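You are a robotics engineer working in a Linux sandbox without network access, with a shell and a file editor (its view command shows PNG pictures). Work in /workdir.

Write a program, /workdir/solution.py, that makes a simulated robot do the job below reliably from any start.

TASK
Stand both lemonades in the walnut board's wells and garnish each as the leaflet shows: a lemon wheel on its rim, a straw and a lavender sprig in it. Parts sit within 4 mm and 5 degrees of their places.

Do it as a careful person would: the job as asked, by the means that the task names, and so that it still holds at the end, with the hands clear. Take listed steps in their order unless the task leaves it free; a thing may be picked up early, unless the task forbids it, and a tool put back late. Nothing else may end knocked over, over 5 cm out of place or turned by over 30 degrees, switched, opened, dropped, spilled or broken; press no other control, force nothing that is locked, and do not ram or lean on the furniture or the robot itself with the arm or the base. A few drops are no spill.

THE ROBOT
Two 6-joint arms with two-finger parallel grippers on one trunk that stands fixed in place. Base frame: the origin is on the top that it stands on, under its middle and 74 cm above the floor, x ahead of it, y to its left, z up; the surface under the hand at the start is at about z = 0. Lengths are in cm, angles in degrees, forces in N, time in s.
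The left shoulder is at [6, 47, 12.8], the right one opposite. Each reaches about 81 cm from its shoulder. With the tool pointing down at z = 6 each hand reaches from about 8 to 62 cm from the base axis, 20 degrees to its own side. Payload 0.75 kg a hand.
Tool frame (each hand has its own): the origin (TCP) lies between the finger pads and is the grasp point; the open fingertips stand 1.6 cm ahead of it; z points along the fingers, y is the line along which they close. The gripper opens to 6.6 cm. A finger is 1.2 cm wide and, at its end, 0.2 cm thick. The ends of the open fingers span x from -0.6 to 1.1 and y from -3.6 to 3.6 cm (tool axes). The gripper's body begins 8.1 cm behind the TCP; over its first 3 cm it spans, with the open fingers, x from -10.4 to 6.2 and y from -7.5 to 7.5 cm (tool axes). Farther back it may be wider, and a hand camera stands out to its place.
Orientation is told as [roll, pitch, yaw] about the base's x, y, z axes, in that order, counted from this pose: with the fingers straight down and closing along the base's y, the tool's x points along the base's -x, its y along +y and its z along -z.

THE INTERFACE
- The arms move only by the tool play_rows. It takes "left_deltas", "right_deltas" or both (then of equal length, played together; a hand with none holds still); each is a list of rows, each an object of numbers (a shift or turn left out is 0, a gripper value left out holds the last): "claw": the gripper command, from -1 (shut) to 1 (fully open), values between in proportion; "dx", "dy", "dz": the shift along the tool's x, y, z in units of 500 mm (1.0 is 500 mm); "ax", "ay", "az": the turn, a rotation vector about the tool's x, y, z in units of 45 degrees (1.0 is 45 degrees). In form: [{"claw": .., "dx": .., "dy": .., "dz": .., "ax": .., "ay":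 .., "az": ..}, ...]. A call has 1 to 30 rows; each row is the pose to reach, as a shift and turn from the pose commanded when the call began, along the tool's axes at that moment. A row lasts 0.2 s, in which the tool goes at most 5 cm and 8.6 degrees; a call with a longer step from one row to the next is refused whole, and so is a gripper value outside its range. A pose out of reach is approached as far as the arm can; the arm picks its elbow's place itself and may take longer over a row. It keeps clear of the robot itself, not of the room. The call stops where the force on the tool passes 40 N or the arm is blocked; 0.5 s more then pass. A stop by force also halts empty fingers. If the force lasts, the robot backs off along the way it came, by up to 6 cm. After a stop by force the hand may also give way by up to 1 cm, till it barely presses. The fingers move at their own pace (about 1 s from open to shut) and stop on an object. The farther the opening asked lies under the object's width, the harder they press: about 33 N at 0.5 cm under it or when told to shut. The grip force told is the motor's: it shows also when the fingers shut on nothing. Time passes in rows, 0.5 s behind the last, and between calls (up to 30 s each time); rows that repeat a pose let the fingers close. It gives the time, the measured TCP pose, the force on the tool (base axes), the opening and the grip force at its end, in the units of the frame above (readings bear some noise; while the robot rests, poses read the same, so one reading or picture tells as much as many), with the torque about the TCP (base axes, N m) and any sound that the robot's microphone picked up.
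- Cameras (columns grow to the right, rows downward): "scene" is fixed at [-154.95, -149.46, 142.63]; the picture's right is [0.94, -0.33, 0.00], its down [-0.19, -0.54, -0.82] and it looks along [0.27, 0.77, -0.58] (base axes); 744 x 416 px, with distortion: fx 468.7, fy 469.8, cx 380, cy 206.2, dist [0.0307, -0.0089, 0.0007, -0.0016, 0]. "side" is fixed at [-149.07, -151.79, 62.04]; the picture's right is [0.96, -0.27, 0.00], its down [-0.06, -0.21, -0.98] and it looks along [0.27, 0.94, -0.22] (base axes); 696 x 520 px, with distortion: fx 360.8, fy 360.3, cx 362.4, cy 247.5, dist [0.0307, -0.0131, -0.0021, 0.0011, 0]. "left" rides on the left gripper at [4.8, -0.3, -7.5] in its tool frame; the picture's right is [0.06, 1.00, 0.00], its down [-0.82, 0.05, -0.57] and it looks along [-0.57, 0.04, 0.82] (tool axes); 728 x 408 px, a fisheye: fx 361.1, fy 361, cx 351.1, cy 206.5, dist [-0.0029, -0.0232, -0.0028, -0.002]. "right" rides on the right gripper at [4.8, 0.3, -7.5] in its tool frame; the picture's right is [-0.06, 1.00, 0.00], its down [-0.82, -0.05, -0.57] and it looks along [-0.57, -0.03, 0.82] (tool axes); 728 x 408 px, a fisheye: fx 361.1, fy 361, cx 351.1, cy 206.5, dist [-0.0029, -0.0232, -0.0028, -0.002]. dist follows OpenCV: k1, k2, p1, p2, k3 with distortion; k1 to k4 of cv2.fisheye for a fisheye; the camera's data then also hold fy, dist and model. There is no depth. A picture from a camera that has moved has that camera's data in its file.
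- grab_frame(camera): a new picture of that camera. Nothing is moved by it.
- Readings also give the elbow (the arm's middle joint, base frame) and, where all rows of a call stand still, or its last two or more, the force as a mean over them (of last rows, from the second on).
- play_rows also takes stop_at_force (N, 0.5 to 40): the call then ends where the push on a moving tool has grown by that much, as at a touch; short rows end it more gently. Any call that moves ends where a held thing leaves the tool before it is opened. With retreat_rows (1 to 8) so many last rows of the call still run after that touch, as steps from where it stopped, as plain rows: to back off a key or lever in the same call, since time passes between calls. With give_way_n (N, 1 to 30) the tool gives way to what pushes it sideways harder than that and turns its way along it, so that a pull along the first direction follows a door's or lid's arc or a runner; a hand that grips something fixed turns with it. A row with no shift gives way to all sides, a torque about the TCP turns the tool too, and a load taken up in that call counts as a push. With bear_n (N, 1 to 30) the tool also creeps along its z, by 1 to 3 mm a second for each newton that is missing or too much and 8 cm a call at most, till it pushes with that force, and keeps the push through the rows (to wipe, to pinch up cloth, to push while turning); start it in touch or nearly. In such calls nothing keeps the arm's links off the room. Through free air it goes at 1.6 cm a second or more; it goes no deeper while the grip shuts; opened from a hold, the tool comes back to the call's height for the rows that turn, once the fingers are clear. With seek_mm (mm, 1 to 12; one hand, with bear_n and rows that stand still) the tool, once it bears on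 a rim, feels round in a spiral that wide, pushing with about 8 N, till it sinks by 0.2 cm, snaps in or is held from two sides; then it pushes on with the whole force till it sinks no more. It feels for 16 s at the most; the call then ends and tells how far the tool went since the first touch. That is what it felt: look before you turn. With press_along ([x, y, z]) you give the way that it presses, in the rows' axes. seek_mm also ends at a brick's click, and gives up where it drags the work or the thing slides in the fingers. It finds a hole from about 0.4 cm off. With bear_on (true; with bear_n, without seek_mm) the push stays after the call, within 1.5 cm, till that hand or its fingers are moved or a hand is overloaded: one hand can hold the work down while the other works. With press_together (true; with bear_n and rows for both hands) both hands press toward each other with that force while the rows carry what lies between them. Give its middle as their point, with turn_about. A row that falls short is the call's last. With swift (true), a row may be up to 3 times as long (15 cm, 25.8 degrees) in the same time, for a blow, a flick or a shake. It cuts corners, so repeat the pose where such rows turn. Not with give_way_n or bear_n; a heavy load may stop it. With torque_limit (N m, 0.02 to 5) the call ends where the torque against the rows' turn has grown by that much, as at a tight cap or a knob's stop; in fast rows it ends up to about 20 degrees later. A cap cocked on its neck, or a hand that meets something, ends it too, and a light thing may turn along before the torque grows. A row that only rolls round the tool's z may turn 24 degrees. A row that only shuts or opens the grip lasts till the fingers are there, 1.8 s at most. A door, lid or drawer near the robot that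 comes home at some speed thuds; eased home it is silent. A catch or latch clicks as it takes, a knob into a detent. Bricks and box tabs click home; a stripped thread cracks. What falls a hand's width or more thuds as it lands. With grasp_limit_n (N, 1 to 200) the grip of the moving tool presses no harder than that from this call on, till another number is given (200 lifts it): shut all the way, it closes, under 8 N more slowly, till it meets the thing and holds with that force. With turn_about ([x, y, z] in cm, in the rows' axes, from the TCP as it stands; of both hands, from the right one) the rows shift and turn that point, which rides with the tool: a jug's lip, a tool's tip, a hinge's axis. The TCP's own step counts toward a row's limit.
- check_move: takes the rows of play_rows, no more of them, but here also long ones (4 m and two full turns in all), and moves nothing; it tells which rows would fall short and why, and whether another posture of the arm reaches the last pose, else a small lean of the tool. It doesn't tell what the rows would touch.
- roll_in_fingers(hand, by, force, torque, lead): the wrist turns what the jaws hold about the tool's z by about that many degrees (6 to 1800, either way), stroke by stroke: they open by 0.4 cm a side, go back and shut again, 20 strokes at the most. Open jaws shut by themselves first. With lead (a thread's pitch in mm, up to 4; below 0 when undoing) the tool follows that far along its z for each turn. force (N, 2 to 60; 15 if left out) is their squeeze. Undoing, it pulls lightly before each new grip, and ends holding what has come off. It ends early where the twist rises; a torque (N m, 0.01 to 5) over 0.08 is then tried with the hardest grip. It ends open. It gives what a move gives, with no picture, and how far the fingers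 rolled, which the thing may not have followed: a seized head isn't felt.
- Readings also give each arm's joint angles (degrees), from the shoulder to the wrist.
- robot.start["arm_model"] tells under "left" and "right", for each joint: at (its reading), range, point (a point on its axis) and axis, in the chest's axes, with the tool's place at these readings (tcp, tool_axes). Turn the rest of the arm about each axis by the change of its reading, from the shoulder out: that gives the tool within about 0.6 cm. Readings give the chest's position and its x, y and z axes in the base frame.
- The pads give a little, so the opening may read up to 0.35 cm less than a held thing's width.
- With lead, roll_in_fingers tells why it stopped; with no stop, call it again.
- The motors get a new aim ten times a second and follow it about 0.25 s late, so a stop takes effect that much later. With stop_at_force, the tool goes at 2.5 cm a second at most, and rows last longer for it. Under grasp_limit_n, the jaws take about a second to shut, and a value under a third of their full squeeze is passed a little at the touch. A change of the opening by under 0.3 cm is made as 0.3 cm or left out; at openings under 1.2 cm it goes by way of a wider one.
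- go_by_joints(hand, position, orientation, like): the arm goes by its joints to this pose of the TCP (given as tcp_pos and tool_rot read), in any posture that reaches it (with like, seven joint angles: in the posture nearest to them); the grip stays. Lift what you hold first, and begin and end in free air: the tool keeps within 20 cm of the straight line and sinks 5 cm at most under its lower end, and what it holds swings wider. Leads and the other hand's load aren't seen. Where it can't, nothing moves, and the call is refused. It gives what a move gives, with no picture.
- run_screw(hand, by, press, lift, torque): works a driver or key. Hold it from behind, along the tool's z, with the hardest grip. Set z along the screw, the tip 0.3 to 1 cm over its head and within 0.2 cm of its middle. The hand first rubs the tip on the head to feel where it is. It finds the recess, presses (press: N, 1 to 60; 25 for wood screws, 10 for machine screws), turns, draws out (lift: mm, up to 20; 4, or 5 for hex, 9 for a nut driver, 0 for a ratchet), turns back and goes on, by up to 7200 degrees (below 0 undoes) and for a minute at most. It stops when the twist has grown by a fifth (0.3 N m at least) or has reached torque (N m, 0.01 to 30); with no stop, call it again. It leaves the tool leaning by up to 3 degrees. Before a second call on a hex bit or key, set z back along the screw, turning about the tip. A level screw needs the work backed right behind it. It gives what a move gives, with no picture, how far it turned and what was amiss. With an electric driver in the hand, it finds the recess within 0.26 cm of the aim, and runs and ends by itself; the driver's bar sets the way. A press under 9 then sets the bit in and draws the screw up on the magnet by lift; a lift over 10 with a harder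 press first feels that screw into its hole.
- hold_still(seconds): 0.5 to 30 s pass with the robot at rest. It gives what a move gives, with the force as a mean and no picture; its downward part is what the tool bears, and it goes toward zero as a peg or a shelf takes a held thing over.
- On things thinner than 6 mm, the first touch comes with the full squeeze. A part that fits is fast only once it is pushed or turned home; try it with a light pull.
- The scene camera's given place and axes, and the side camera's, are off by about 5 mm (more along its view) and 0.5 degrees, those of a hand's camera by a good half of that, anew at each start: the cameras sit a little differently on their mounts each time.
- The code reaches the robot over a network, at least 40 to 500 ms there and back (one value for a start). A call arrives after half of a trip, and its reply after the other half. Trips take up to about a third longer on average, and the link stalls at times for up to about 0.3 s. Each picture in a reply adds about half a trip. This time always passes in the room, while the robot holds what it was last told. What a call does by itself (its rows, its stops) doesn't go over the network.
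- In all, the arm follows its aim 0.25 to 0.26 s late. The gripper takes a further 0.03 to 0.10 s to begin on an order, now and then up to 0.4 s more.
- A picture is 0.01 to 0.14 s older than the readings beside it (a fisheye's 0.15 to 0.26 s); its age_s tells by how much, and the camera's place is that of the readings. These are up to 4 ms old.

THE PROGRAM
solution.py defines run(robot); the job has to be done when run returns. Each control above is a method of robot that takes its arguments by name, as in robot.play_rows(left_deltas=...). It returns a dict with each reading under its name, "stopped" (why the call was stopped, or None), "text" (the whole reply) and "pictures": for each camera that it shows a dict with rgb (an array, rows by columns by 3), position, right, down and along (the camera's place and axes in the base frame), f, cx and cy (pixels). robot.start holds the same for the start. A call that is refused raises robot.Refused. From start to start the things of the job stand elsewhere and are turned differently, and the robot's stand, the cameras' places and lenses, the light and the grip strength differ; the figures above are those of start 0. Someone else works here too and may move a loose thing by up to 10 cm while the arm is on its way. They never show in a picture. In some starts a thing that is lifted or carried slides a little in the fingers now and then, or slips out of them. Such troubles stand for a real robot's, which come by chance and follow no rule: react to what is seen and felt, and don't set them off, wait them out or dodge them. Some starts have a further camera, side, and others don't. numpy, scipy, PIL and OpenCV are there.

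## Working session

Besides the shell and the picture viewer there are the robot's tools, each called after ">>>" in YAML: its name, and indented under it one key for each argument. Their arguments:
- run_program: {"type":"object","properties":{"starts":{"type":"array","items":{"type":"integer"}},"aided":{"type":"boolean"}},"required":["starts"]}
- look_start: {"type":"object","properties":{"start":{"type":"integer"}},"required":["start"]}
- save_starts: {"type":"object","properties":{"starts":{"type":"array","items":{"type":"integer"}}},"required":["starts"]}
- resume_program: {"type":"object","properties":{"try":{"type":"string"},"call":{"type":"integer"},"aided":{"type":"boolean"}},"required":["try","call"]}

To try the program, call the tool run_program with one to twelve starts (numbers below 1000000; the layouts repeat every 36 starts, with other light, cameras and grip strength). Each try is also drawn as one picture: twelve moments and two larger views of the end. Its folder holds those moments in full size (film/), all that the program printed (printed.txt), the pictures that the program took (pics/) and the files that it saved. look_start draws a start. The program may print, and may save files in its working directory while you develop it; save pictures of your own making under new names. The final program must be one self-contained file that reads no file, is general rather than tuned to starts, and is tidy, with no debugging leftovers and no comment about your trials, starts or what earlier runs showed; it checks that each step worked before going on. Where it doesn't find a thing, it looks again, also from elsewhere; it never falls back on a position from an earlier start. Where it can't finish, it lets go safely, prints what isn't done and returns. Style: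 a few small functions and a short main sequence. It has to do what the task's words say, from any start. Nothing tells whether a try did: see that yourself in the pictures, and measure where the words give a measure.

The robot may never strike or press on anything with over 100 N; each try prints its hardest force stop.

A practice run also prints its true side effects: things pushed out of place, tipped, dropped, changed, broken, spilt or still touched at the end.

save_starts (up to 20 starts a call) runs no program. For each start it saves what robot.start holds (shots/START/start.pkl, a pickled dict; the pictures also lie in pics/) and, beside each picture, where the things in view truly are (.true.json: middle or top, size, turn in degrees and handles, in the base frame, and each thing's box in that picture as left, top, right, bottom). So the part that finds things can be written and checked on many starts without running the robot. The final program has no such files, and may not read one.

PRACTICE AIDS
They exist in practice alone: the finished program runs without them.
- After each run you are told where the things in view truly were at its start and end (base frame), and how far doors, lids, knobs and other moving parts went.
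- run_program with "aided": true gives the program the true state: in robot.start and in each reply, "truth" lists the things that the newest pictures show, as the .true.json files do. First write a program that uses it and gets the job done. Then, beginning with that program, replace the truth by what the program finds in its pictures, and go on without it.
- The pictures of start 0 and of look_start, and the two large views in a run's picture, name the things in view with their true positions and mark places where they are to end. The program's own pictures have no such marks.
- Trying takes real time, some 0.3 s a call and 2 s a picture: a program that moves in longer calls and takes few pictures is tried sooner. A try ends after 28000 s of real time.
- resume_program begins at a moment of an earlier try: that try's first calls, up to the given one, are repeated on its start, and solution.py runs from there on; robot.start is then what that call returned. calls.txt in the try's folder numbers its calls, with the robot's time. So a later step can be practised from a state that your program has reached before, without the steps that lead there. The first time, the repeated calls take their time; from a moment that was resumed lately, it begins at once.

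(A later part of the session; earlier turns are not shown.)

```bash
cd /workdir && cat src/g_steps.py src/z_main.py
```

```text
# ---------------------------------------------------------------- measuring from near by

WATCHING = spread(0.35, 0.6)  # a view that the things in it correct
FAR = 1.5, 0.8, 0.4, 0.15, 0.08  # reaches for a thing that may be well off its pose


def look_at(cell, arm, things, count=2, keep_off=()):
    """Pictures of some things, from near by and from directions that differ; the newest first.

    Each has as its companion a picture by the other hand.
    """
    marks = [thing.place(thing.marks()) for thing in things]
    obstacles = cell.obstacles(arm) + list(keep_off)
    poses, eyes, seen = vantages(arm, np.vstack(marks), (16, 36), obstacles, cell.screens(arm))
    shares = [part.mean(1) + 0.03 for part in np.split(seen, np.cumsum([len(points) for points in marks])[:-1], 1)]
    sights = eyes - np.vstack(marks).mean(0)
    worth = np.prod(shares, 0) / np.linalg.norm(sights, axis=1) / (1 + ((angle_between(sights, Z) - 62) / 30) ** 2)
    level = unit(sights * [1, 1, 0])
    apart = np.abs(np.cross(level[:, None], level)[..., 2])
    gain, chosen, views = np.max(worth * apart / (150 + effort(poses[:, None], poses)), 1), [], []
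    for _ in range(count):
        chosen.append(travel_to_best(arm, poses, worth * gain / (150 + effort(arm.pose, poses)), obstacles))
        gain = apart[chosen].min(0)
        views.insert(0, arm.look())
        if cell.other(arm).held:
            views[0].companion = cell.other(arm).look()
    return views


def sight(views, thing, prior):
    """Measure a thing as the newest view has it, which comes first."""
    fit = measure(views, [thing], [FIXED] + [STRAY] * (len(views) - 1) + [prior], FAR)
    if quality(fit) < 0.17 or quality(fit, views=0) < 0.12:
        raise Missing(f"the {thing.NAME} is not where it was")
    return fit.things[0]


def compare(cell, well, views, guesses, prior):
    """Measure a thing, from the best of some guesses, together with the board and what else is in place at a well."""
    keys = [key for key in cell.sound(*KINDS) if key[1] == well]
    others, watching = [cell.board] + [cell.placed[key] for key in keys], [WATCHING] * len(views)
    spreads = [FIXED] + [spread((0.2, 0.2, 0.05), 1.0 * (kind is Wheel)) for kind, _ in keys]
    if len(guesses) > 1:
        near = measure(views, others, watching + spreads).views
        fits = [measure(near, [guess], [FIXED] * len(views) + [prior], (1.2, 0.6, 0.3, 0.15)) for guess in guesses]
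        guesses = max(fits, key=quality).things
    fits = [measure(views, guesses + others, watching + [prior] + spreads, reaches) for reaches in (FAR, FAR[2:])]
    fit = max(fits, key=lambda fit: fit.hits.sum())
    if quality(fit, 1) < 0.1 and quality(fit, min(len(others), 2)) < 0.15:
        raise Missing("the board is not where it was")
    if quality(fit) < 0.14:
        raise Trouble(f"the {guesses[0].NAME} is not clearly seen at its place")
    cell.placed.update((key, thing) for key, thing in zip(keys, fit.things[2:]) if key[0] is not Wheel)
    return fit.things[0]


def drift(held, height, before, after):
    """How far a stick has moved at some height, across the fingers and along itself, between two pictures by that hand."""
    cells = grid((-1.5, -2), (1.5, 2), 0.01)
    points = held.place(height * Z) + cells[..., :1] * Y + cells[..., 1:] * held.R[:, 2]
    old, new = (view.at(held.HUE, view.pixels(view.tool[0] + points @ view.tool[1].T)) for view in (before, after))
    match = cv2.matchTemplate(np.float32(new), np.float32(old[40:-40, 80:-80]), cv2.TM_CCOEFF_NORMED)
    return (np.array(np.unravel_index(np.argmax(match), match.shape)) - (40, 80)) / 100


def crept(held, before, after):
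    """How a stick sits in the fingers in one picture by that hand, given how it sits in another.

    It may slide along itself and swing about the grip. A swing toward the camera shows as a drift down its lower part.
    """
    top, low = (drift(held, height, before, after) for height in held.WATCHED)
    if max(abs(top[0]), abs(low[0])) > 0.08:
        raise Trouble(f"the {held.NAME} has turned in the fingers")
    aside, up = (low - top) * (np.abs(low - top) > held.BLUR)
    ray, axis = held.place(held.WATCHED[1] * Z) - (before.p - before.tool[0]) @ before.tool[1], held.R[:, 2]
    swung = np.cross(aside * Y - up * ray / (ray @ axis), axis) / (held.GRIP - held.WATCHED[1])
    return held.moved(np.r_[top[1] * axis, np.degrees(swung)])


def plumb(cell, views, stick):
    """Measure a stick in the other hand finely. The straws that stand already show what is upright."""
    own, count, straws = views[0].companion, len(views), cell.sound(Straw)
    held = stick.seen_from(*own.tool)
    for view in views:
        then = crept(held, own, view.companion).carried(*view.companion.tool)
        view.lag = np.r_[then.p - stick.p, turned_by(then.R @ stick.R.T)]
    spreads = [spread(0.2, 1)] + [spread((0.2, 0.2, 0.1), 0)] * len(straws)
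    things = [stick.bare(), *straws.values(), cell.board]
    fit = measure(views, things, [WATCHING] * count + spreads + [FIXED], (0.6, 0.4, 0.25, 0.12))
    fit = measure(fit.views, fit.things[:-1], [spread(0.1, 0.3)] * count + spreads, (0.3, 0.15, 0.08, 0.05))
    if np.sqrt(np.diag(fit.covariance)[6 * count + 3:][:2]).max() > 0.35:
        raise Trouble(f"the {stick.NAME} is not clearly seen beside its glass")
    cell.placed.update(zip(straws, fit.things[1:]))
    return type(stick)(fit.things[0].p, fit.things[0].R)


def in_place(cell, thing, well):
    """Whether a measured thing is in its place. One that passed before the next part came gets the benefit of the doubt."""
    seat, middle = cell.seat(type(thing), well), thing.marks().mean(0)
    angle, doubt = angle_between(thing.R[:, 2], Z), 1
    if isinstance(thing, Wheel):
        twist = wrap(bearing(thing.R[:, 0]) - bearing(seat.R[:, 0]), 0, 180)
        angle = np.hypot(angle, 1.1 * twist)  # pictures understate a twist
        doubt = 1.5 if (Straw, well) in cell.placed else 1
    elif isinstance(thing, Straw) and angle < 2.5:
        doubt = 1.55 if (Sprig, well) in cell.placed else 1
    return angle < 4.8 and np.linalg.norm((thing.place(middle) - seat.place(middle)) @ seat.R / thing.LEEWAY) < doubt


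def inspect(cell, well):
    """Measure the parts at a well that have no verdict, and give them one; a bad one only after a second look."""
    kinds = [kind for kind in KINDS if cell.unjudged((kind, well))]
    glass, views = cell.placed[Glass, well], []
    arm = max(cell.arms.values(), key=lambda arm: (not arm.held, np.linalg.norm(arm.tool[0] - glass.p)))
    toppled = [np.array([[*each.p[:2], 4, 14, 18], [*each.p[:2], 6.5, 18, 25]])
               for (_, at), each in cell.sound(Glass).items() if (Straw, at) in cell.placed]
    for _ in range(2):
        things = [cell.board if Glass in kinds else glass] + [cell.placed[kind, well] for kind in kinds]
        views = look_at(cell, arm, things, 3, toppled) + (views or [cell.other(arm).look()])
        for kind, thing in zip(kinds, things[1:]):
            thing = cell.placed[kind, well] = compare(cell, well, views, [thing] + thing.slumped(glass), kind.LOOSE)
            cell.verdicts[kind, well] = in_place(cell, thing, well)
            if cell.verdicts[kind, well] and kind is not Wheel:
                seat, middle = cell.seat(kind, well), thing.marks().mean(0)
                off = (thing.place(middle) - seat.place(middle)) * [1, 1, 0]
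                cell.placed[kind, well] = kind(seat.p + off, swing(thing.R[:, 2], seat.R[:, 2]) @ thing.R)
        kinds = [kind for kind in kinds if not cell.verdicts[kind, well]]
        if not kinds:
            return
    print(*(f"{name_of(kind, well)} is not in its place" for kind in kinds), sep="\n")


# ---------------------------------------------------------------- taking and setting things

PINCH = np.array([0.35, 0, 1.05])  # where the fingers hold a thing, in tool axes


def hand_pose(arm, held, p, R):
    """The tool's pose at which a held thing has its grip point at p and the axes R."""
    axes = R @ held.R.T
    return pose_of(arm.hand, p - axes @ held.p, axes)


def stances(arm, held, thing, spins, way, obstacles, whim, costs=0):
    """From which sides the open hand can have hold of a thing, also at some shifts from there. A whim varies the choice.

    Gives a few that differ, the best first: how badly each goes, and the thing turned to suit.
    How near the hand may come to the first obstacle, the robot's own body, is left to the robot.
    """
    R = thing.R @ about(Z, spins)
    poses = hand_pose(arm, held, thing.p, R)
    sweep = np.array([backed(poses, back) for back in (0, 2, 5, 9)] +
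                     [shifted(poses, by * [1, 1, share]) for by in way for share in (0.3, 0.6, 1)])
    clear, room = clearance(arm, sweep, obstacles, thing.WIDE).min(0), joint_room(arm, sweep).min(0)
    cost = costs + np.sum(np.maximum(3 - clear, 0) ** 2, -1) + 0.02 * np.maximum(15 - room, 0) ** 2
    cost += 1e-4 * np.sum(arm.joints(poses)[:, 3::2] ** 2, -1) + min(whim, 2) * RANDOM.random(len(cost))
    score = (clear[:, 1:].min(-1) > 0) * (room > 1) / (1 + cost)
    best = [int(i) for _, _, i in peaks(score, np.c_[heading(spins)[:, :2], range(len(R))], 3, 0.5)]
    return [(cost[i], type(thing)(thing.p, R[i])) for i in best]


def settings(cell, arm, held, well, obstacles, whim=0):
    """The stances for setting a held thing at a well."""
    seat, way = cell.seat(type(held), well), cell.offset(well, held.STAGES)
    return stances(arm, held, seat, held.SIDES, way, obstacles, whim, held.COSTS)


def grasps_for(cell, arm, thing, well, obstacles):
    """Grasps for both taking a thing and setting it, the best first.

    Each has the thing turned to suit, and the thing in tool axes before (met) and after (held) the pads have righted it.
    """
    kind, grasps = type(thing), []
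    way, whim = cell.way_out(thing, well), cell.setbacks[kind, well]
    for pitch in kind.PITCHES:
        held = kind(PINCH, axes_of(np.array([0, 0, 0, 0, pitch, 0.0])).T)
        for (second, _), tilt in product(settings(cell, arm, held, well, obstacles)[:1], kind.TILTS):
            met = kind(PINCH, held.R @ about(X, tilt))
            for first, turned in stances(arm, met, thing, kind.SPINS, way, obstacles, whim, kind.HARMS):
                cost = first + second + 0.05 * abs(pitch - kind.PITCHES[0]) + 0.15 * abs(tilt)
                grasps.append(SimpleNamespace(cost=cost, turned=turned, met=met, held=held))
    return sorted(grasps, key=lambda grasp: grasp.cost)


def close_in(arm, met, thing, views, prior):
    """Bring the open fingers round a thing, measuring it anew on the way, and grip it."""
    for back in (4.5, 2, 0):
        views = [arm.look()] + views
        thing = sight(views, thing, prior)
        goal = backed(hand_pose(arm, met, thing.p, thing.R), back)
        arm.settle(goal, 0.25 if back else 0.1, tries=4)
        if np.linalg.norm(arm.tool[0] - goal[:3]) > 0.6:
            raise Trouble(f"something keeps the fingers from the {thing.NAME}")
    arm.grip(thing.GAP, thing.GAP, force=thing.FORCE)
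    if arm.squeeze < 1.2 or not 0.15 < arm.gap < thing.GAP + 0.95:
        raise Missing(f"the fingers have missed the {thing.NAME}")
    return thing


def take(cell, arm, known, well, prior):
    """Look at a thing, grip it so that it can be set at a well, and lift it."""
    arm.grip(OPEN)
    views = look_at(cell, arm, [known])
    thing = sight(views, known, prior)
    arm.grip(thing.WIDE)
    grasps, lift = grasps_for(cell, arm, thing, well, cell.obstacles(arm, known)), cell.way_out(thing, well)[-1]
    poses = [hand_pose(arm, grasp.met, thing.p, grasp.turned.R) for grasp in grasps]
    ways = [[backed(pose, 9), *shifted(np.array([backed(pose, 9), pose, shifted(pose, lift)]), SIDE[arm.hand] * Y)]
            for pose in poses]
    grasp, start = grasps[travel(arm, ways, cell.obstacles(arm))], arm.pose
    arm.spin = grasp.turned.R.T @ thing.R
    try:
        thing = close_in(arm, grasp.met, grasp.turned, views, prior)
    except Trouble:
        arm.grip(thing.WIDE)
        arm.move(start, step=1)
        raise
    way = [shifted(arm.pose, by) for by in cell.way_out(thing, well)]
    cell.forget(known)
    arm.held, arm.origin = grasp.held, (way[-1], arm.pose)
    arm.move(*way, step=0.6)


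def pick(cell, kind, well):
    """Take a thing for a well: the one that is there already, with either hand, else the handiest one in stock."""
    if (kind, well) in cell.placed:
        options = [(arm, cell.placed[kind, well]) for arm in cell.arms.values()]
        prior = kind.LOOSE
        cell.setbacks[kind, well] += 1
        cell.verdicts.pop((kind, well), None)
        cell.disturb(well)
    else:
        options = [(cell.arms[kind.HAND], thing) for thing in cell.stock if type(thing) is kind]
        prior = kind.SPREAD
    if not options:
        raise Missing(f"no {kind.NAME} is to be seen")
    for arm, _ in options:
        cell.park(cell.other(arm))
    grasps = [grasps_for(cell, arm, thing, well, cell.obstacles(arm, thing)) for arm, thing in options]
    costs = [each[0].cost if each else np.inf for each in grasps]
    take(cell, *options[np.argmin(costs)], well, prior)


def let_go(cell, arm):
    """Open the fingers little by little, and draw them back."""
    thing, arm.held = arm.held.carried(*arm.tool), None
    cell.note(type(thing)(thing.p, thing.R @ arm.spin))
    arm.grip(*(arm.gap + 0.42 * np.arange(1, 4)), thing.WIDE)
    arm.move(backed(arm.pose, 8), step=0.8)
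    arm.grip(OPEN)


def put_back(cell, arm):
    """Return a held thing to where it was taken from."""
    travel(arm, arm.origin[:1], cell.obstacles(arm))
    arm.settle(arm.origin[0])
    arm.move(arm.origin[1], step=0.4)
    let_go(cell, arm)


def hinders(cell, sprig, well):
    """Whether a sprig in a glass is in the way of taking the straw there, or of standing it up."""
    straw = cell.placed.get((Straw, well), cell.seat(Straw, well))
    back = cell.offset(well, Y) @ (sprig.p - cell.placed[Glass, well].p)
    return back > -1 or np.linalg.norm((sprig.p - straw.p)[:2]) < 2.2


def lay_aside(cell, arm, well):
    """Lean the held sprig on the front of a glass's rim, where it leaves most room for the work on the straw."""
    straw, lift, plans = cell.placed.get((Straw, well), cell.seat(Straw, well)), Sprig.STAGES[:, 2].max() * Z, []
    for rest in cell.seat(Sprig, well).slumped(cell.placed[Glass, well]):
        if not hinders(cell, rest, well) and not cell.by_wheel(rest, well):
            rest = rest.slid(Sprig.DROP)
            for grasp in grasps_for(cell, arm, straw, well, cell.obstacles(arm, straw) + [as_obstacle(*rest.balls())])[:1]:
                plans += [(grasp.cost + cost, hand_pose(arm, arm.held, turned.p, turned.R))
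                          for cost, turned in stances(arm, arm.held, rest, Sprig.SPINS, [lift], cell.obstacles(arm), 0)]
    ways = [[shifted(pose, lift), pose] for _, pose in sorted(plans, key=lambda plan: plan[0])] + [arm.origin]
    arm.origin = ways[travel(arm, ways, cell.obstacles(arm))]
    put_back(cell, arm)


def watch(cell, arm, well, goal):
    """Measure how a glass or wheel sits in the fingers, against its place, with pictures by both hands."""
    thing = arm.held.carried(*arm.tool)
    way = np.vstack([np.linspace(arm.pose, goal, 4), [backed(goal, 8)]])
    base = cell.board if isinstance(thing, Glass) else cell.placed[Glass, well]
    views = look_at(cell, cell.other(arm), [thing, base], 2, [as_obstacle(*arm.balls(way, OPEN))])
    guesses = [arm.held.slid(-down).carried(*arm.tool) for down in thing.SLIDES]
    thing = compare(cell, well, views + [views[0].companion], guesses, thing.HELD)
    arm.held = thing.seen_from(*arm.tool)
    return thing


def fit_in(cell, arm, well, pose_at):
    """Lower a glass into its well, or a wheel onto its rim, stage by stage."""
    kind = type(arm.held)
    if kind is Wheel:
        arm.grip(kind.GAP, kind.GAP, force=kind.FIRM)
    for stage in kind.STAGES[:-1]:
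        arm.settle(pose_at(stage))
        watch(cell, arm, well, pose_at(0 * Z))
        arm.settle(pose_at(stage), 0.07)
    arm.settle(pose_at(kind.STAGES[-1]), 0.1, tries=3, step=0.5)
    arm.move(pose_at(kind.DROP * Z), step=0.15)
    if not in_place(cell, watch(cell, arm, well, pose_at(0 * Z)), well):
        raise Trouble(f"the {kind.NAME} did not go into its place")


def risk_of(cell, arm, well):
    """Above 1, the held stick may not stay in its place if it is let go now."""
    stick, seat, ends = arm.held.carried(*arm.tool), cell.seat(type(arm.held), well), np.outer([0, Straw.LENGTH], Z)
    return stick.risk(*(stick.place(ends) - seat.place(ends) - stick.DROP * Z) @ seat.R)


def track(arm, before):
    """Allow for how the held stick has crept since a picture by that hand. Gives the picture to go by from now on."""
    after = arm.look()
    held = crept(arm.held, before, after)
    if np.abs(held.place(0 * Z) - arm.held.place(0 * Z)).max() < 0.05:
        return before
    arm.held = held
    return after


def reckon(arm, head, foot):
    """Take the held sprig's head and foot to be off by so much."""
    change = np.r_[head, np.degrees(np.cross(Z, head - foot) / Sprig.GRIP)]
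    arm.held = arm.held.carried(*arm.tool).moved(change).seen_from(*arm.tool)


def stays(arm, seat):
    """Ease the fingers off a sprig, and tell whether to leave it so.

    If its head follows one of them, its foot is off the other way. It is then gripped again, unless it has slid
    toward the fingertips, which would wedge it against the straw.
    """
    held, across, jaws, arm.held = arm.held, seat.R[:, 0], arm.tool[1][:, 1], None
    arm.grip(1.35)
    before = arm.look()
    arm.grip(1.75, 1.75)
    after = arm.look()
    moved = drift(held, held.GRIP - 2.2, before, after)[0] + (after.tool[0] - before.tool[0]) @ jaws
    slid, sunk = moved / (across @ jaws), (seat.p - held.carried(*arm.tool).p) * Z
    arm.held = held
    if abs(moved) < 0.08 or slid * across @ arm.tool[1][:, 2] > 0.04:
        return True
    arm.grip(held.GAP, held.GAP, force=held.FORCE)
    reckon(arm, sunk + slid * across - moved * jaws, sunk - 0.2 * np.sign(slid) * across)
    return False


def measure_held(cell, arm, well):
    """Measure a stick beside its glass, where all of it shows. Gives a picture of how it then sits in the fingers."""
    neighbours = [thing for (_, at), thing in cell.sound(Glass, Straw).items() if at == well]
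    views = look_at(cell, cell.other(arm), [arm.held.carried(*arm.tool).bare(), *neighbours], 6)
    stick = compare(cell, well, views + [views[0].companion], [arm.held.carried(*arm.tool)], arm.held.HELD)
    arm.held = plumb(cell, views, stick).seen_from(*arm.tool)
    cell.park(cell.other(arm))
    return views[0].companion


def stand_in(cell, arm, well, pose_at):
    """Hold a stick just above its glass's bottom. A sprig is set to err toward the side where it can be caught."""
    kind, (_, beside, high, over, low) = type(arm.held), arm.held.STAGES
    arm.settle(pose_at(beside), 0.2)
    before, seat = measure_held(cell, arm, well), cell.seat(kind, well)
    if kind is Sprig:
        wedging = seat.R[:, 0] * np.clip(4 * seat.R[:, 0] @ arm.tool[1][:, 2], -1, 1)
        reckon(arm, 0.06 * wedging, -0.11 * wedging)
    arm.move(pose_at(high), step=1.2)
    arm.settle(pose_at(over), 0.15, tries=3)
    arm.settle(pose_at(low), 0.15, tries=2, step=0.6)
    for tries in range(40):
        goal = pose_at(kind.DROP * Z)
        arm.move(run_up(arm, pose_at(low), goal, cell.obstacles(arm)), goal, step=0.7)
        if risk_of(cell, arm, well) < 1 + tries / 40:
            before = track(arm, before)
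            if risk_of(cell, arm, well) < 1.4 + tries / 40:
                if kind is Straw or stays(arm, seat):
                    return
                before = arm.look()
    raise Trouble(f"the arm does not come to rest with the {kind.NAME} at its place")


def place(cell, arm, well):
    """Bring the held thing to its place and let go of it there; if that goes amiss, lift it clear again."""
    def pose_at(stage, turned=None):
        seat, R = cell.seat(kind, well), (turned or chosen).R
        return hand_pose(arm, arm.held, seat.p + cell.offset(well, stage), swing(R[:, 2], seat.R[:, 2]) @ R)

    kind = type(arm.held)
    cell.park(cell.other(arm))
    obstacles = cell.obstacles(arm)
    sides = settings(cell, arm, arm.held, well, obstacles, cell.setbacks[kind, well])
    _, chosen = sides[travel(arm, [[pose_at(stage, turned) for stage in kind.STAGES] for _, turned in sides], obstacles)]
    clear = pose_at(kind.STAGES[:, 2].max() * Z)[2]
    try:
        (stand_in if issubclass(kind, Stick) else fit_in)(cell, arm, well, pose_at)
    except Slipped:
        raise
    except Trouble:
        cell.disturb(well)
        aside = shifted(arm.pose, cell.offset(well, kind.STAGES[-1]))
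        arm.move(aside, np.r_[aside[:2], max(clear, aside[2]), aside[3:]], step=0.6)
        raise
    let_go(cell, arm)
    cell.disturb(1 - well)


# ---------------------------------------------------------------- the job

# In the leaflet's order; each arm serves the well that is farther from it first.
PARTS = [(Glass, RIGHT_WELL), (Glass, LEFT_WELL), (Wheel, LEFT_WELL), (Wheel, RIGHT_WELL),
         (Straw, LEFT_WELL), (Straw, RIGHT_WELL), (Sprig, RIGHT_WELL), (Sprig, LEFT_WELL)]
SUPPORTS = {Wheel: Glass, Straw: Glass, Sprig: Straw}
PATIENCE = 12  # setbacks after which a part is left as it is


def advance(cell, kind, well):
    """Take the next step toward having one part in its place. A sprig has to make way for a straw that fell."""
    holder = next((arm for arm in cell.arms.values() if arm.held), None)
    load = holder and type(holder.held)
    if cell.unjudged((kind, well)):
        inspect(cell, well)
    elif load is kind and (load, well) not in cell.placed:
        place(cell, holder, well)
    elif load is Sprig and kind is Straw and (load, well) not in cell.placed:
        lay_aside(cell, holder, well)
    elif load:
        put_back(cell, holder)
    elif kind is Straw and (Sprig, well) in cell.placed and hinders(cell, cell.placed[Sprig, well], well):
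        cell.setbacks[kind, well] += 1
        pick(cell, Sprig, well)
    else:
        pick(cell, kind, well)


def recover(cell, kind, trouble):
    """Find out how things stand after a step has failed."""
    if isinstance(trouble, Slipped):
        arm, thing = trouble.arm, trouble.thing
        arm.grip(OPEN)
        arm.move(backed(arm.pose, 6), step=0.8)
        if not cell.note(thing):
            search(cell, type(thing))
    elif isinstance(trouble, Missing):
        search(cell, kind)


def open_parts(cell):
    """The parts that are not known to be in place and can still be worked on."""
    return [(kind, well) for kind, well in PARTS if not cell.verdicts.get((kind, well))
            and cell.setbacks[kind, well] < PATIENCE and (kind is Glass or cell.verdicts.get((SUPPORTS[kind], well)))]


def attempt(step, *arguments):
    """Take a step; gives what went wrong, if anything did."""
    try:
        step(*arguments)
    except Trouble as trouble:
        print(trouble)
        return trouble


def assemble(cell):
    """Work on the open parts in their order, but first look at those that have no verdict."""
    while open_parts(cell):
        kind, well = max(open_parts(cell), key=cell.unjudged)
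        trouble = attempt(advance, cell, kind, well)
        if trouble:
            cell.setbacks[kind, well] += 1
            attempt(recover, cell, kind, trouble)


def review(cell):
    """Check the wheels of finished glasses again and mend what is amiss, until a round has needed no mending."""
    setbacks = None
    while setbacks != cell.setbacks:
        setbacks = cell.setbacks.copy()
        for _, well in cell.sound(Sprig):
            cell.disturb(well, [Wheel])
        assemble(cell)


def run(robot):
    cell = Cell(robot)
    for arm in cell.arms.values():
        attempt(arm.move, shifted(arm.pose, 6 * arm.homeward + (30.5 - arm.pose[2]) * Z))
    if any(attempt(get_ready, cell) is None for _ in range(3)):
        assemble(cell)
        review(cell)
    for arm in cell.arms.values():
        if arm.held:
            attempt(put_back, cell, arm)
        attempt(cell.park, arm)
    for kind, well in PARTS:
        if not cell.verdicts.get((kind, well)):
            print(f"Not done: {name_of(kind, well)} is not seen in its place.")
```

```bash
cd /workdir && cat runs/136_start107/calls.txt | awk '{printf "%s:%s:%s  ", $1,$2,$4}'; echo; ls -la runs/136_start107 runs/136_start107/pics | tail -30; dmesg 2>/dev/null | tail -5; free -m
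```

```text
1:1.9:play_rows  2:3.9:play_rows  3:4.1:check_move  4:7.5:play_rows  5:7.8:check_move  6:10.7:play_rows  7:11.0:check_move  8:13.6:play_rows  9:14.8:hold_still  10:15.1:grab_frame  11:16.1:check_move  12:21.0:play_rows  13:22.3:hold_still  14:22.5:grab_frame  15:23.5:check_move  16:27.9:play_rows  17:29.1:hold_still  18:29.4:grab_frame  19:31.1:check_move  20:35.2:play_rows  21:36.5:hold_still  22:36.8:grab_frame  23:38.2:check_move  24:44.0:play_rows  25:49.8:play_rows  26:55.3:play_rows  27:56.6:hold_still  28:56.9:grab_frame  29:57.9:check_move  30:62.6:play_rows  31:63.9:hold_still  32:64.1:grab_frame  33:66.7:check_move  34:69.4:play_rows  35:70.7:hold_still  36:70.9:grab_frame  37:72.0:check_move  38:75.4:play_rows  39:76.7:hold_still  40:77.0:grab_frame  41:78.1:check_move  42:83.9:play_rows  43:89.5:play_rows  44:90.7:hold_still  45:91.0:grab_frame  46:92.0:check_move  47:97.8:play_rows  48:98.1:check_move  49:100.6:play_rows  50:101.9:hold_still  51:102.1:grab_frame  52:103.6:check_move  53:108.6:play_rows  54:109.8:hold_still  55:110.1:grab_frame  56:113.7:check_move  57:116.4:play_rows  58:117.7:hold_still  59:117.9:grab_frame  60:119.9:check_move  61:123.3:play_rows  62:124.5:hold_still  63:124.8:grab_frame  64:126.1:check_move  65:130.5:play_rows  66:134.6:play_rows  67:135.9:hold_still  68:136.1:grab_frame  69:139.0:check_move  70:143.5:play_rows  71:147.9:play_rows  72:149.2:hold_still  73:149.4:grab_frame  74:153.0:check_move  75:157.6:play_rows  76:161.9:play_rows  77:163.2:hold_still  78:163.4:grab_frame  79:164.8:check_move  80:170.0:play_rows  81:171.2:hold_still  82:171.5:grab_frame  83:173.1:check_move  84:177.0:play_rows  85:181.0:play_rows  86:182.2:hold_still  87:182.5:grab_frame  88:183.9:check_move  89:189.9:play_rows  90:191.3:check_move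  91:194.0:play_rows  92:195.3:hold_still  93:195.5:grab_frame  94:196.1:check_move  95:199.1:play_rows  96:200.3:hold_still  97:200.6:grab_frame  
-rw-r--r-- 1 agent agent    275 Jan  1  1970 041_left.json
-rw-r--r-- 1 agent agent 348643 Jan  1  1970 041_left.png
-rw-r--r-- 1 agent agent    275 Jan  1  1970 046_left.json
-rw-r--r-- 1 agent agent 344586 Jan  1  1970 046_left.png
-rw-r--r-- 1 agent agent    273 Jan  1  1970 051_left.json
-rw-r--r-- 1 agent agent 370524 Jan  1  1970 051_left.png
-rw-r--r-- 1 agent agent    270 Jan  1  1970 058_left.json
-rw-r--r-- 1 agent agent 359621 Jan  1  1970 058_left.png
-rw-r--r-- 1 agent agent    275 Jan  1  1970 065_right.json
-rw-r--r-- 1 agent agent 380526 Jan  1  1970 065_right.png
-rw-r--r-- 1 agent agent    272 Jan  1  1970 071_right.json
-rw-r--r-- 1 agent agent 404164 Jan  1  1970 071_right.png
-rw-r--r-- 1 agent agent    273 Jan  1  1970 076_right.json
-rw-r--r-- 1 agent agent 395790 Jan  1  1970 076_right.png
-rw-r--r-- 1 agent agent    274 Jan  1  1970 081_right.json
-rw-r--r-- 1 agent agent 394342 Jan  1  1970 081_right.png
-rw-r--r-- 1 agent agent    276 Jan  1  1970 087_right.json
-rw-r--r-- 1 agent agent 398981 Jan  1  1970 087_right.png
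-rw-r--r-- 1 agent agent    274 Jan  1  1970 094_right.json
-rw-r--r-- 1 agent agent 390406 Jan  1  1970 094_right.png
-rw-r--r-- 1 agent agent    275 Jan  1  1970 100_right.json
-rw-r--r-- 1 agent agent 377144 Jan  1  1970 100_right.png
-rw-r--r-- 1 agent agent    275 Jan  1  1970 105_right.json
-rw-r--r-- 1 agent agent 393545 Jan  1  1970 105_right.png
-rw-r--r-- 1 agent agent    279 Jan  1  1970 111_right.json
-rw-r--r-- 1 agent agent 401974 Jan  1  1970 111_right.png
-rw-r--r-- 1 agent agent    275 Jan  1  1970 118_left.json
-rw-r--r-- 1 agent agent 356051 Jan  1  1970 118_left.png
-rw-r--r-- 1 agent agent    276 Jan  1  1970 122_left.json
-rw-r--r-- 1 agent agent 375056 Jan  1  1970 122_left.png
               total        used        free      shared  buff/cache   available
Mem:            3984         303        3749          13         112        3681
Swap:              0           0           0
```

```bash
cd /workdir && cat src/f_cell.py
```

```text
# ---------------------------------------------------------------- the work place

LEFT_WELL, RIGHT_WELL = 0, 1
REGIONS = {"left": ((-14, -12), (46, 48)), "right": ((-14, -48), (48, 12))}  # where each hand's things may stand


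def name_of(kind, well):
    return f"the {('left', 'right')[well]} {kind.NAME}"


class Cell:
    """Both arms and all that is known about the things on the table."""

    def __init__(self, robot):
        self.arms = {hand: Arm(robot, hand) for hand in SIDE}
        self.board, self.stock, self.stands = None, [], []
        self.placed, self.verdicts, self.setbacks = {}, {}, Counter()  # by kind and well

    def other(self, arm):
        return next(other for other in self.arms.values() if other is not arm)

    def screens(self, arm, *ignored):
        """What may stand in the line of sight of an arm's camera."""
        other, things = self.other(arm), [self.board, *self.stock, *self.placed.values()]
        balls = [other.balls(other.pose)] + [thing.balls() for thing in things if thing and thing not in ignored]
        return [MAST, *self.stands, *(as_obstacle(*each) for each in balls)]

    def obstacles(self, arm, *ignored):
        return [ARM_BASES, TABLE, LEAFLET_ZONE, *self.screens(arm, *ignored)]

    def park(self, arm):
        """Take a hand up and to its own side."""
        side = SIDE[arm.hand]
        x, y, yaw, pitch = (27, 25, -40, arm.upright_pitch) if arm.held else (19, 38, -50, 10)
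        goals = [np.array([x, y * side, z, yaw * side, pitch, 0.0]) for z in (33, 38)]
        if effort(arm.pose, goals[0]) > 2:
            travel(arm, goals, self.obstacles(arm))

    def rise(self, arm):
        """Take a hand straight up over all things, as far as that goes."""
        goals = [shifted(arm.pose, max(33 - arm.pose[2], 0) * (Z + share * arm.homeward)) for share in (0, 0.3, 0.6)]
        try:
            travel(arm, [goal for goal in goals if joint_room(arm, goal) > 0], self.obstacles(arm))
        except Trouble:
            self.park(arm)

    def sound(self, *kinds):
        """The parts of some kinds that are known to be in place, by kind and well."""
        return {key: self.placed[key] for key in product(kinds, (LEFT_WELL, RIGHT_WELL)) if self.verdicts.get(key)}

    def unjudged(self, part):
        return part in self.placed and part not in self.verdicts

    def disturb(self, well, kinds=(Straw, Sprig)):
        """Work at a glass may have upset its garnish."""
        for kind in kinds:
            self.verdicts.pop((kind, well), None)

    def forget(self, thing):
        self.stock = [other for other in self.stock if other is not thing]
        self.placed = {key: other for key, other in self.placed.items() if other is not thing}

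    def note(self, thing):
        """Remember a thing that has left the fingers. Tells if that was at a place of its kind."""
        kind = type(thing)
        for well in (LEFT_WELL, RIGHT_WELL):
            if (kind, well) not in self.placed and (kind is Glass or (Glass, well) in self.placed):
                seat = self.seat(kind, well)
                off = thing.place(0 * Z) - seat.place(0 * Z)
                if np.hypot(*off[:2]) < 2.5:
                    self.placed[kind, well] = thing if off[2] < 0.5 else thing.moved(np.r_[-off[2] * Z, 0, 0, 0])
                    self.disturb(well)
                    return True
        self.stock.append(thing)
        return False

    def offset(self, well, parts):
        """A shift given as (outward, back, up) at a well."""
        return (np.array(parts) * [np.sign(Board.WELLS[well, 0]), -1, 1]) @ self.board.R.T

    def by_wheel(self, thing, well):
        """On which side of the wheel a stick in a glass leans: 1 at the back, -1 in front, 0 if it is not close to it."""
        outward, back = self.offset(well, [X, Y]) @ (thing.place(Glass.HEIGHT * Z) - self.placed[Glass, well].p)
        return np.sign(back) * (isinstance(thing, Stick) and outward > 1 and abs(back) < 1.5)

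    def way_out(self, thing, well):
        """Shifts that lift a thing for a well clear of where it is. A stick that leans by the wheel is eased off it."""
        axis = thing.R[:, 2]
        if (type(thing), well) not in self.placed:
            return [thing.LIFT * axis]
        side = self.by_wheel(thing, well)
        aside = self.offset(well, (-0.45 * abs(side), 0.45 * side, 0))
        return [aside + 2.5 * axis, aside + thing.STAGES[:, 2].max() * axis]

    def seat(self, kind, well):
        """A thing of a kind in its place. Garnish is to suit both the well and the glass, which has some play in it."""
        middle = self.board.place(Board.WELLS[well])
        if kind is not Glass:
            play = (self.placed[Glass, well].place(0 * Z) - middle) @ self.board.R
            middle += self.board.R @ (play * [1 if kind is Wheel else 0.5, 0.5, 0])
        foot, R = np.r_[middle[:2], Board.FLOOR] + self.offset(well, kind.SEAT), self.board.R
        if kind is Sprig:
            straw = self.placed[Straw, well] if self.verdicts.get((Straw, well)) else self.seat(Straw, well)
            top, back = straw.place(Straw.LENGTH * Z), self.offset(well, Y)
            foot = foot - max(Sprig.SPAN - (top - foot) @ back, 0) * back
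            reach = top - foot
            R = swing(Z, unit(reach - Sprig.TOUCH * unit(reach * [1, 1, 0]))) @ about(Z, bearing(reach) + 90)
        return kind(foot + kind.GRIP * R[:, 2], R)


def first_sighting(cell, arm):
    """Look for the board from one high place after another."""
    side = SIDE[arm.hand]
    for pose in ([19, 26, 31, -88, -5, 0], [24, 22, 30, -80, -8, 0], [15, 24, 31, -95, -5, 0], [16, 34, 34, -85, 0, 0]):
        travel(arm, [np.array(pose, float) * [1, side, 1, side, 1, 1]], cell.obstacles(arm) + [UNSURVEYED])
        view = arm.look()
        sighting = sight_board(view, spot_board(view))
        if sighting:
            return view, sighting
    raise Trouble("the board is not to be seen")


def calibrate_arm(cell, arm, sightings, count=9):
    """Photograph the board from postures that differ as much as can be, and fit the arm's errors to that."""
    view, sighting = first_sighting(cell, arm)
    views = []
    for _ in range(2 * count):
        views.append(view)
        if sighting:
            sightings.append((arm, view.q, sighting[1]))
            fit_mount(arm, views)
            cell.board = calibrate(list(cell.arms.values()), sightings, cell.board or sighting[0])
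        if sum(owner is arm for owner, _, _ in sightings) >= count:
            return views
        obstacles = cell.obstacles(arm) + [UNSURVEYED]
        poses, _, seen = vantages(arm, cell.board.place(Board.MARKS), (36, 52), obstacles, cell.screens(arm))
        novelty = np.linalg.norm((arm.joints(poses)[:, None] - [v.q for v in views]) * [2, 1.5, 1, 1, 1, 0.4], axis=-1)
        travel_to_best(arm, poses, novelty.min(1) - 0.3 * effort(arm.pose, poses) + 100 * seen.sum(1), obstacles)
        view = arm.look()
        sighting = sight_board(view, [cell.board] + spot_board(view, 1))
    raise Trouble("the board was seen too seldom to calibrate the arm")


def get_ready(cell):
    """Calibrate both arms and find the things."""
    for arm in cell.arms.values():
        cell.park(arm)
    sightings, taken = [], []
    for arm in cell.arms.values():
        taken += [(arm, view) for view in calibrate_arm(cell, arm, sightings)]
        cell.park(arm)
    views = [arm.view_of(view.picture, view.q, view.gap) for arm, view in taken]
    for arm in cell.arms.values():
        survey(cell, arm, views)
        cell.park(arm)


def look_round(cell, arm, views):
    """Take a picture, from above all things, of that part of the arm's side which the views show least."""
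    cells = grid(*REGIONS[arm.hand], 5)[1:-1, 1:-1].reshape(-1, 2)
    points = np.c_[cells, RANDOM.uniform(5, 20, len(cells))]
    count = sum(view.shows(view.pixels(points)) * (np.linalg.norm(points - view.p, axis=1) < 50) for view in views)
    obstacles = cell.obstacles(arm) + [UNSURVEYED]
    poses, eyes, seen = vantages(arm, points, (25, 45), obstacles, [], 8000)
    fresh = np.min([np.linalg.norm(eyes - view.p, axis=1) for view in views] + [np.full(len(eyes), 15)], 0)
    travel_to_best(arm, poses, (seen / (1 + count) ** 2).sum(1) * fresh / (60 + effort(arm.pose, poses)), obstacles)
    return arm.look()


def find_stock(cell, kind, views):
    """The things of a kind that wait to be placed, as far as the views show them; and whether these are all."""
    known = [thing for thing in cell.placed.values() if type(thing) is kind]
    found = []
    for fit in spot(kind, views, *REGIONS[kind.HAND]):
        thing = fit.things[0]
        if quality(fit) > 0.3 and all(np.linalg.norm((thing.p - other.p)[:2]) > 3 for other in known + found):
            found.append(thing)
    return found[:2 - len(known)], len(known + found) >= 2


def survey(cell, arm, views=()):
    """Find the things on an arm's side, with as many new pictures as it takes."""
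    views, kinds = list(views), [kind for kind in KINDS if kind.HAND == arm.hand]
    for count in range(1, 11):
        views.append(look_round(cell, arm, views))
        if count >= 3:
            found, complete = zip(*(find_stock(cell, kind, views) for kind in kinds))
            if all(complete):
                break
    cell.stock = [thing for thing in cell.stock if thing.HAND != arm.hand] + sum(found, [])
    cell.stands += [thing.stand()[None] for thing in sum(found, [])]


def find_board(cell, arm):
    """Seek the board anew; what is in place on it goes along with it."""
    obstacles, old = cell.obstacles(arm) + [UNSURVEYED], cell.board
    poses, eyes, seen = vantages(arm, old.place(1.5 * Board.MARKS), (36, 52), obstacles, cell.screens(arm))
    travel_to_best(arm, poses, 30 * seen.sum(1) - angle_between(eyes - old.p, Z), obstacles)
    view = arm.look()
    fits = [measure([view], [guess], [STRAY, spread((2, 2, 0), (0, 0, 5))], (2, 1.2, 0.6, 0.3, 0.2))
            for guess in [old] + spot_board(view) if np.linalg.norm(guess.p - old.p) < 13]
    fit = max(fits, key=lambda fit: fit.hits.sum())
    new = Board(fit.things[0].p, about(Z, wrap(bearing(fit.things[0].R[:, 0]), bearing(old.R[:, 0]), 180)))
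    moved = np.abs(new.place(Board.WELLS) - old.place(Board.WELLS)).max()
    if fit.hits.sum() > 60 and quality(fit) > 0.35 and moved > 0.7:
        cell.board = new
        cell.placed = {key: thing.seen_from(old.p, old.R).carried(new.p, new.R) for key, thing in cell.placed.items()}


def search(cell, kind):
    """Look again for the board, and for the things on the side of some kind if none is in that hand."""
    arm = cell.arms[kind.HAND]
    seeker = cell.other(arm) if arm.held else arm
    cell.rise(seeker)
    find_board(cell, seeker)
    if not arm.held:
        survey(cell, arm)
```

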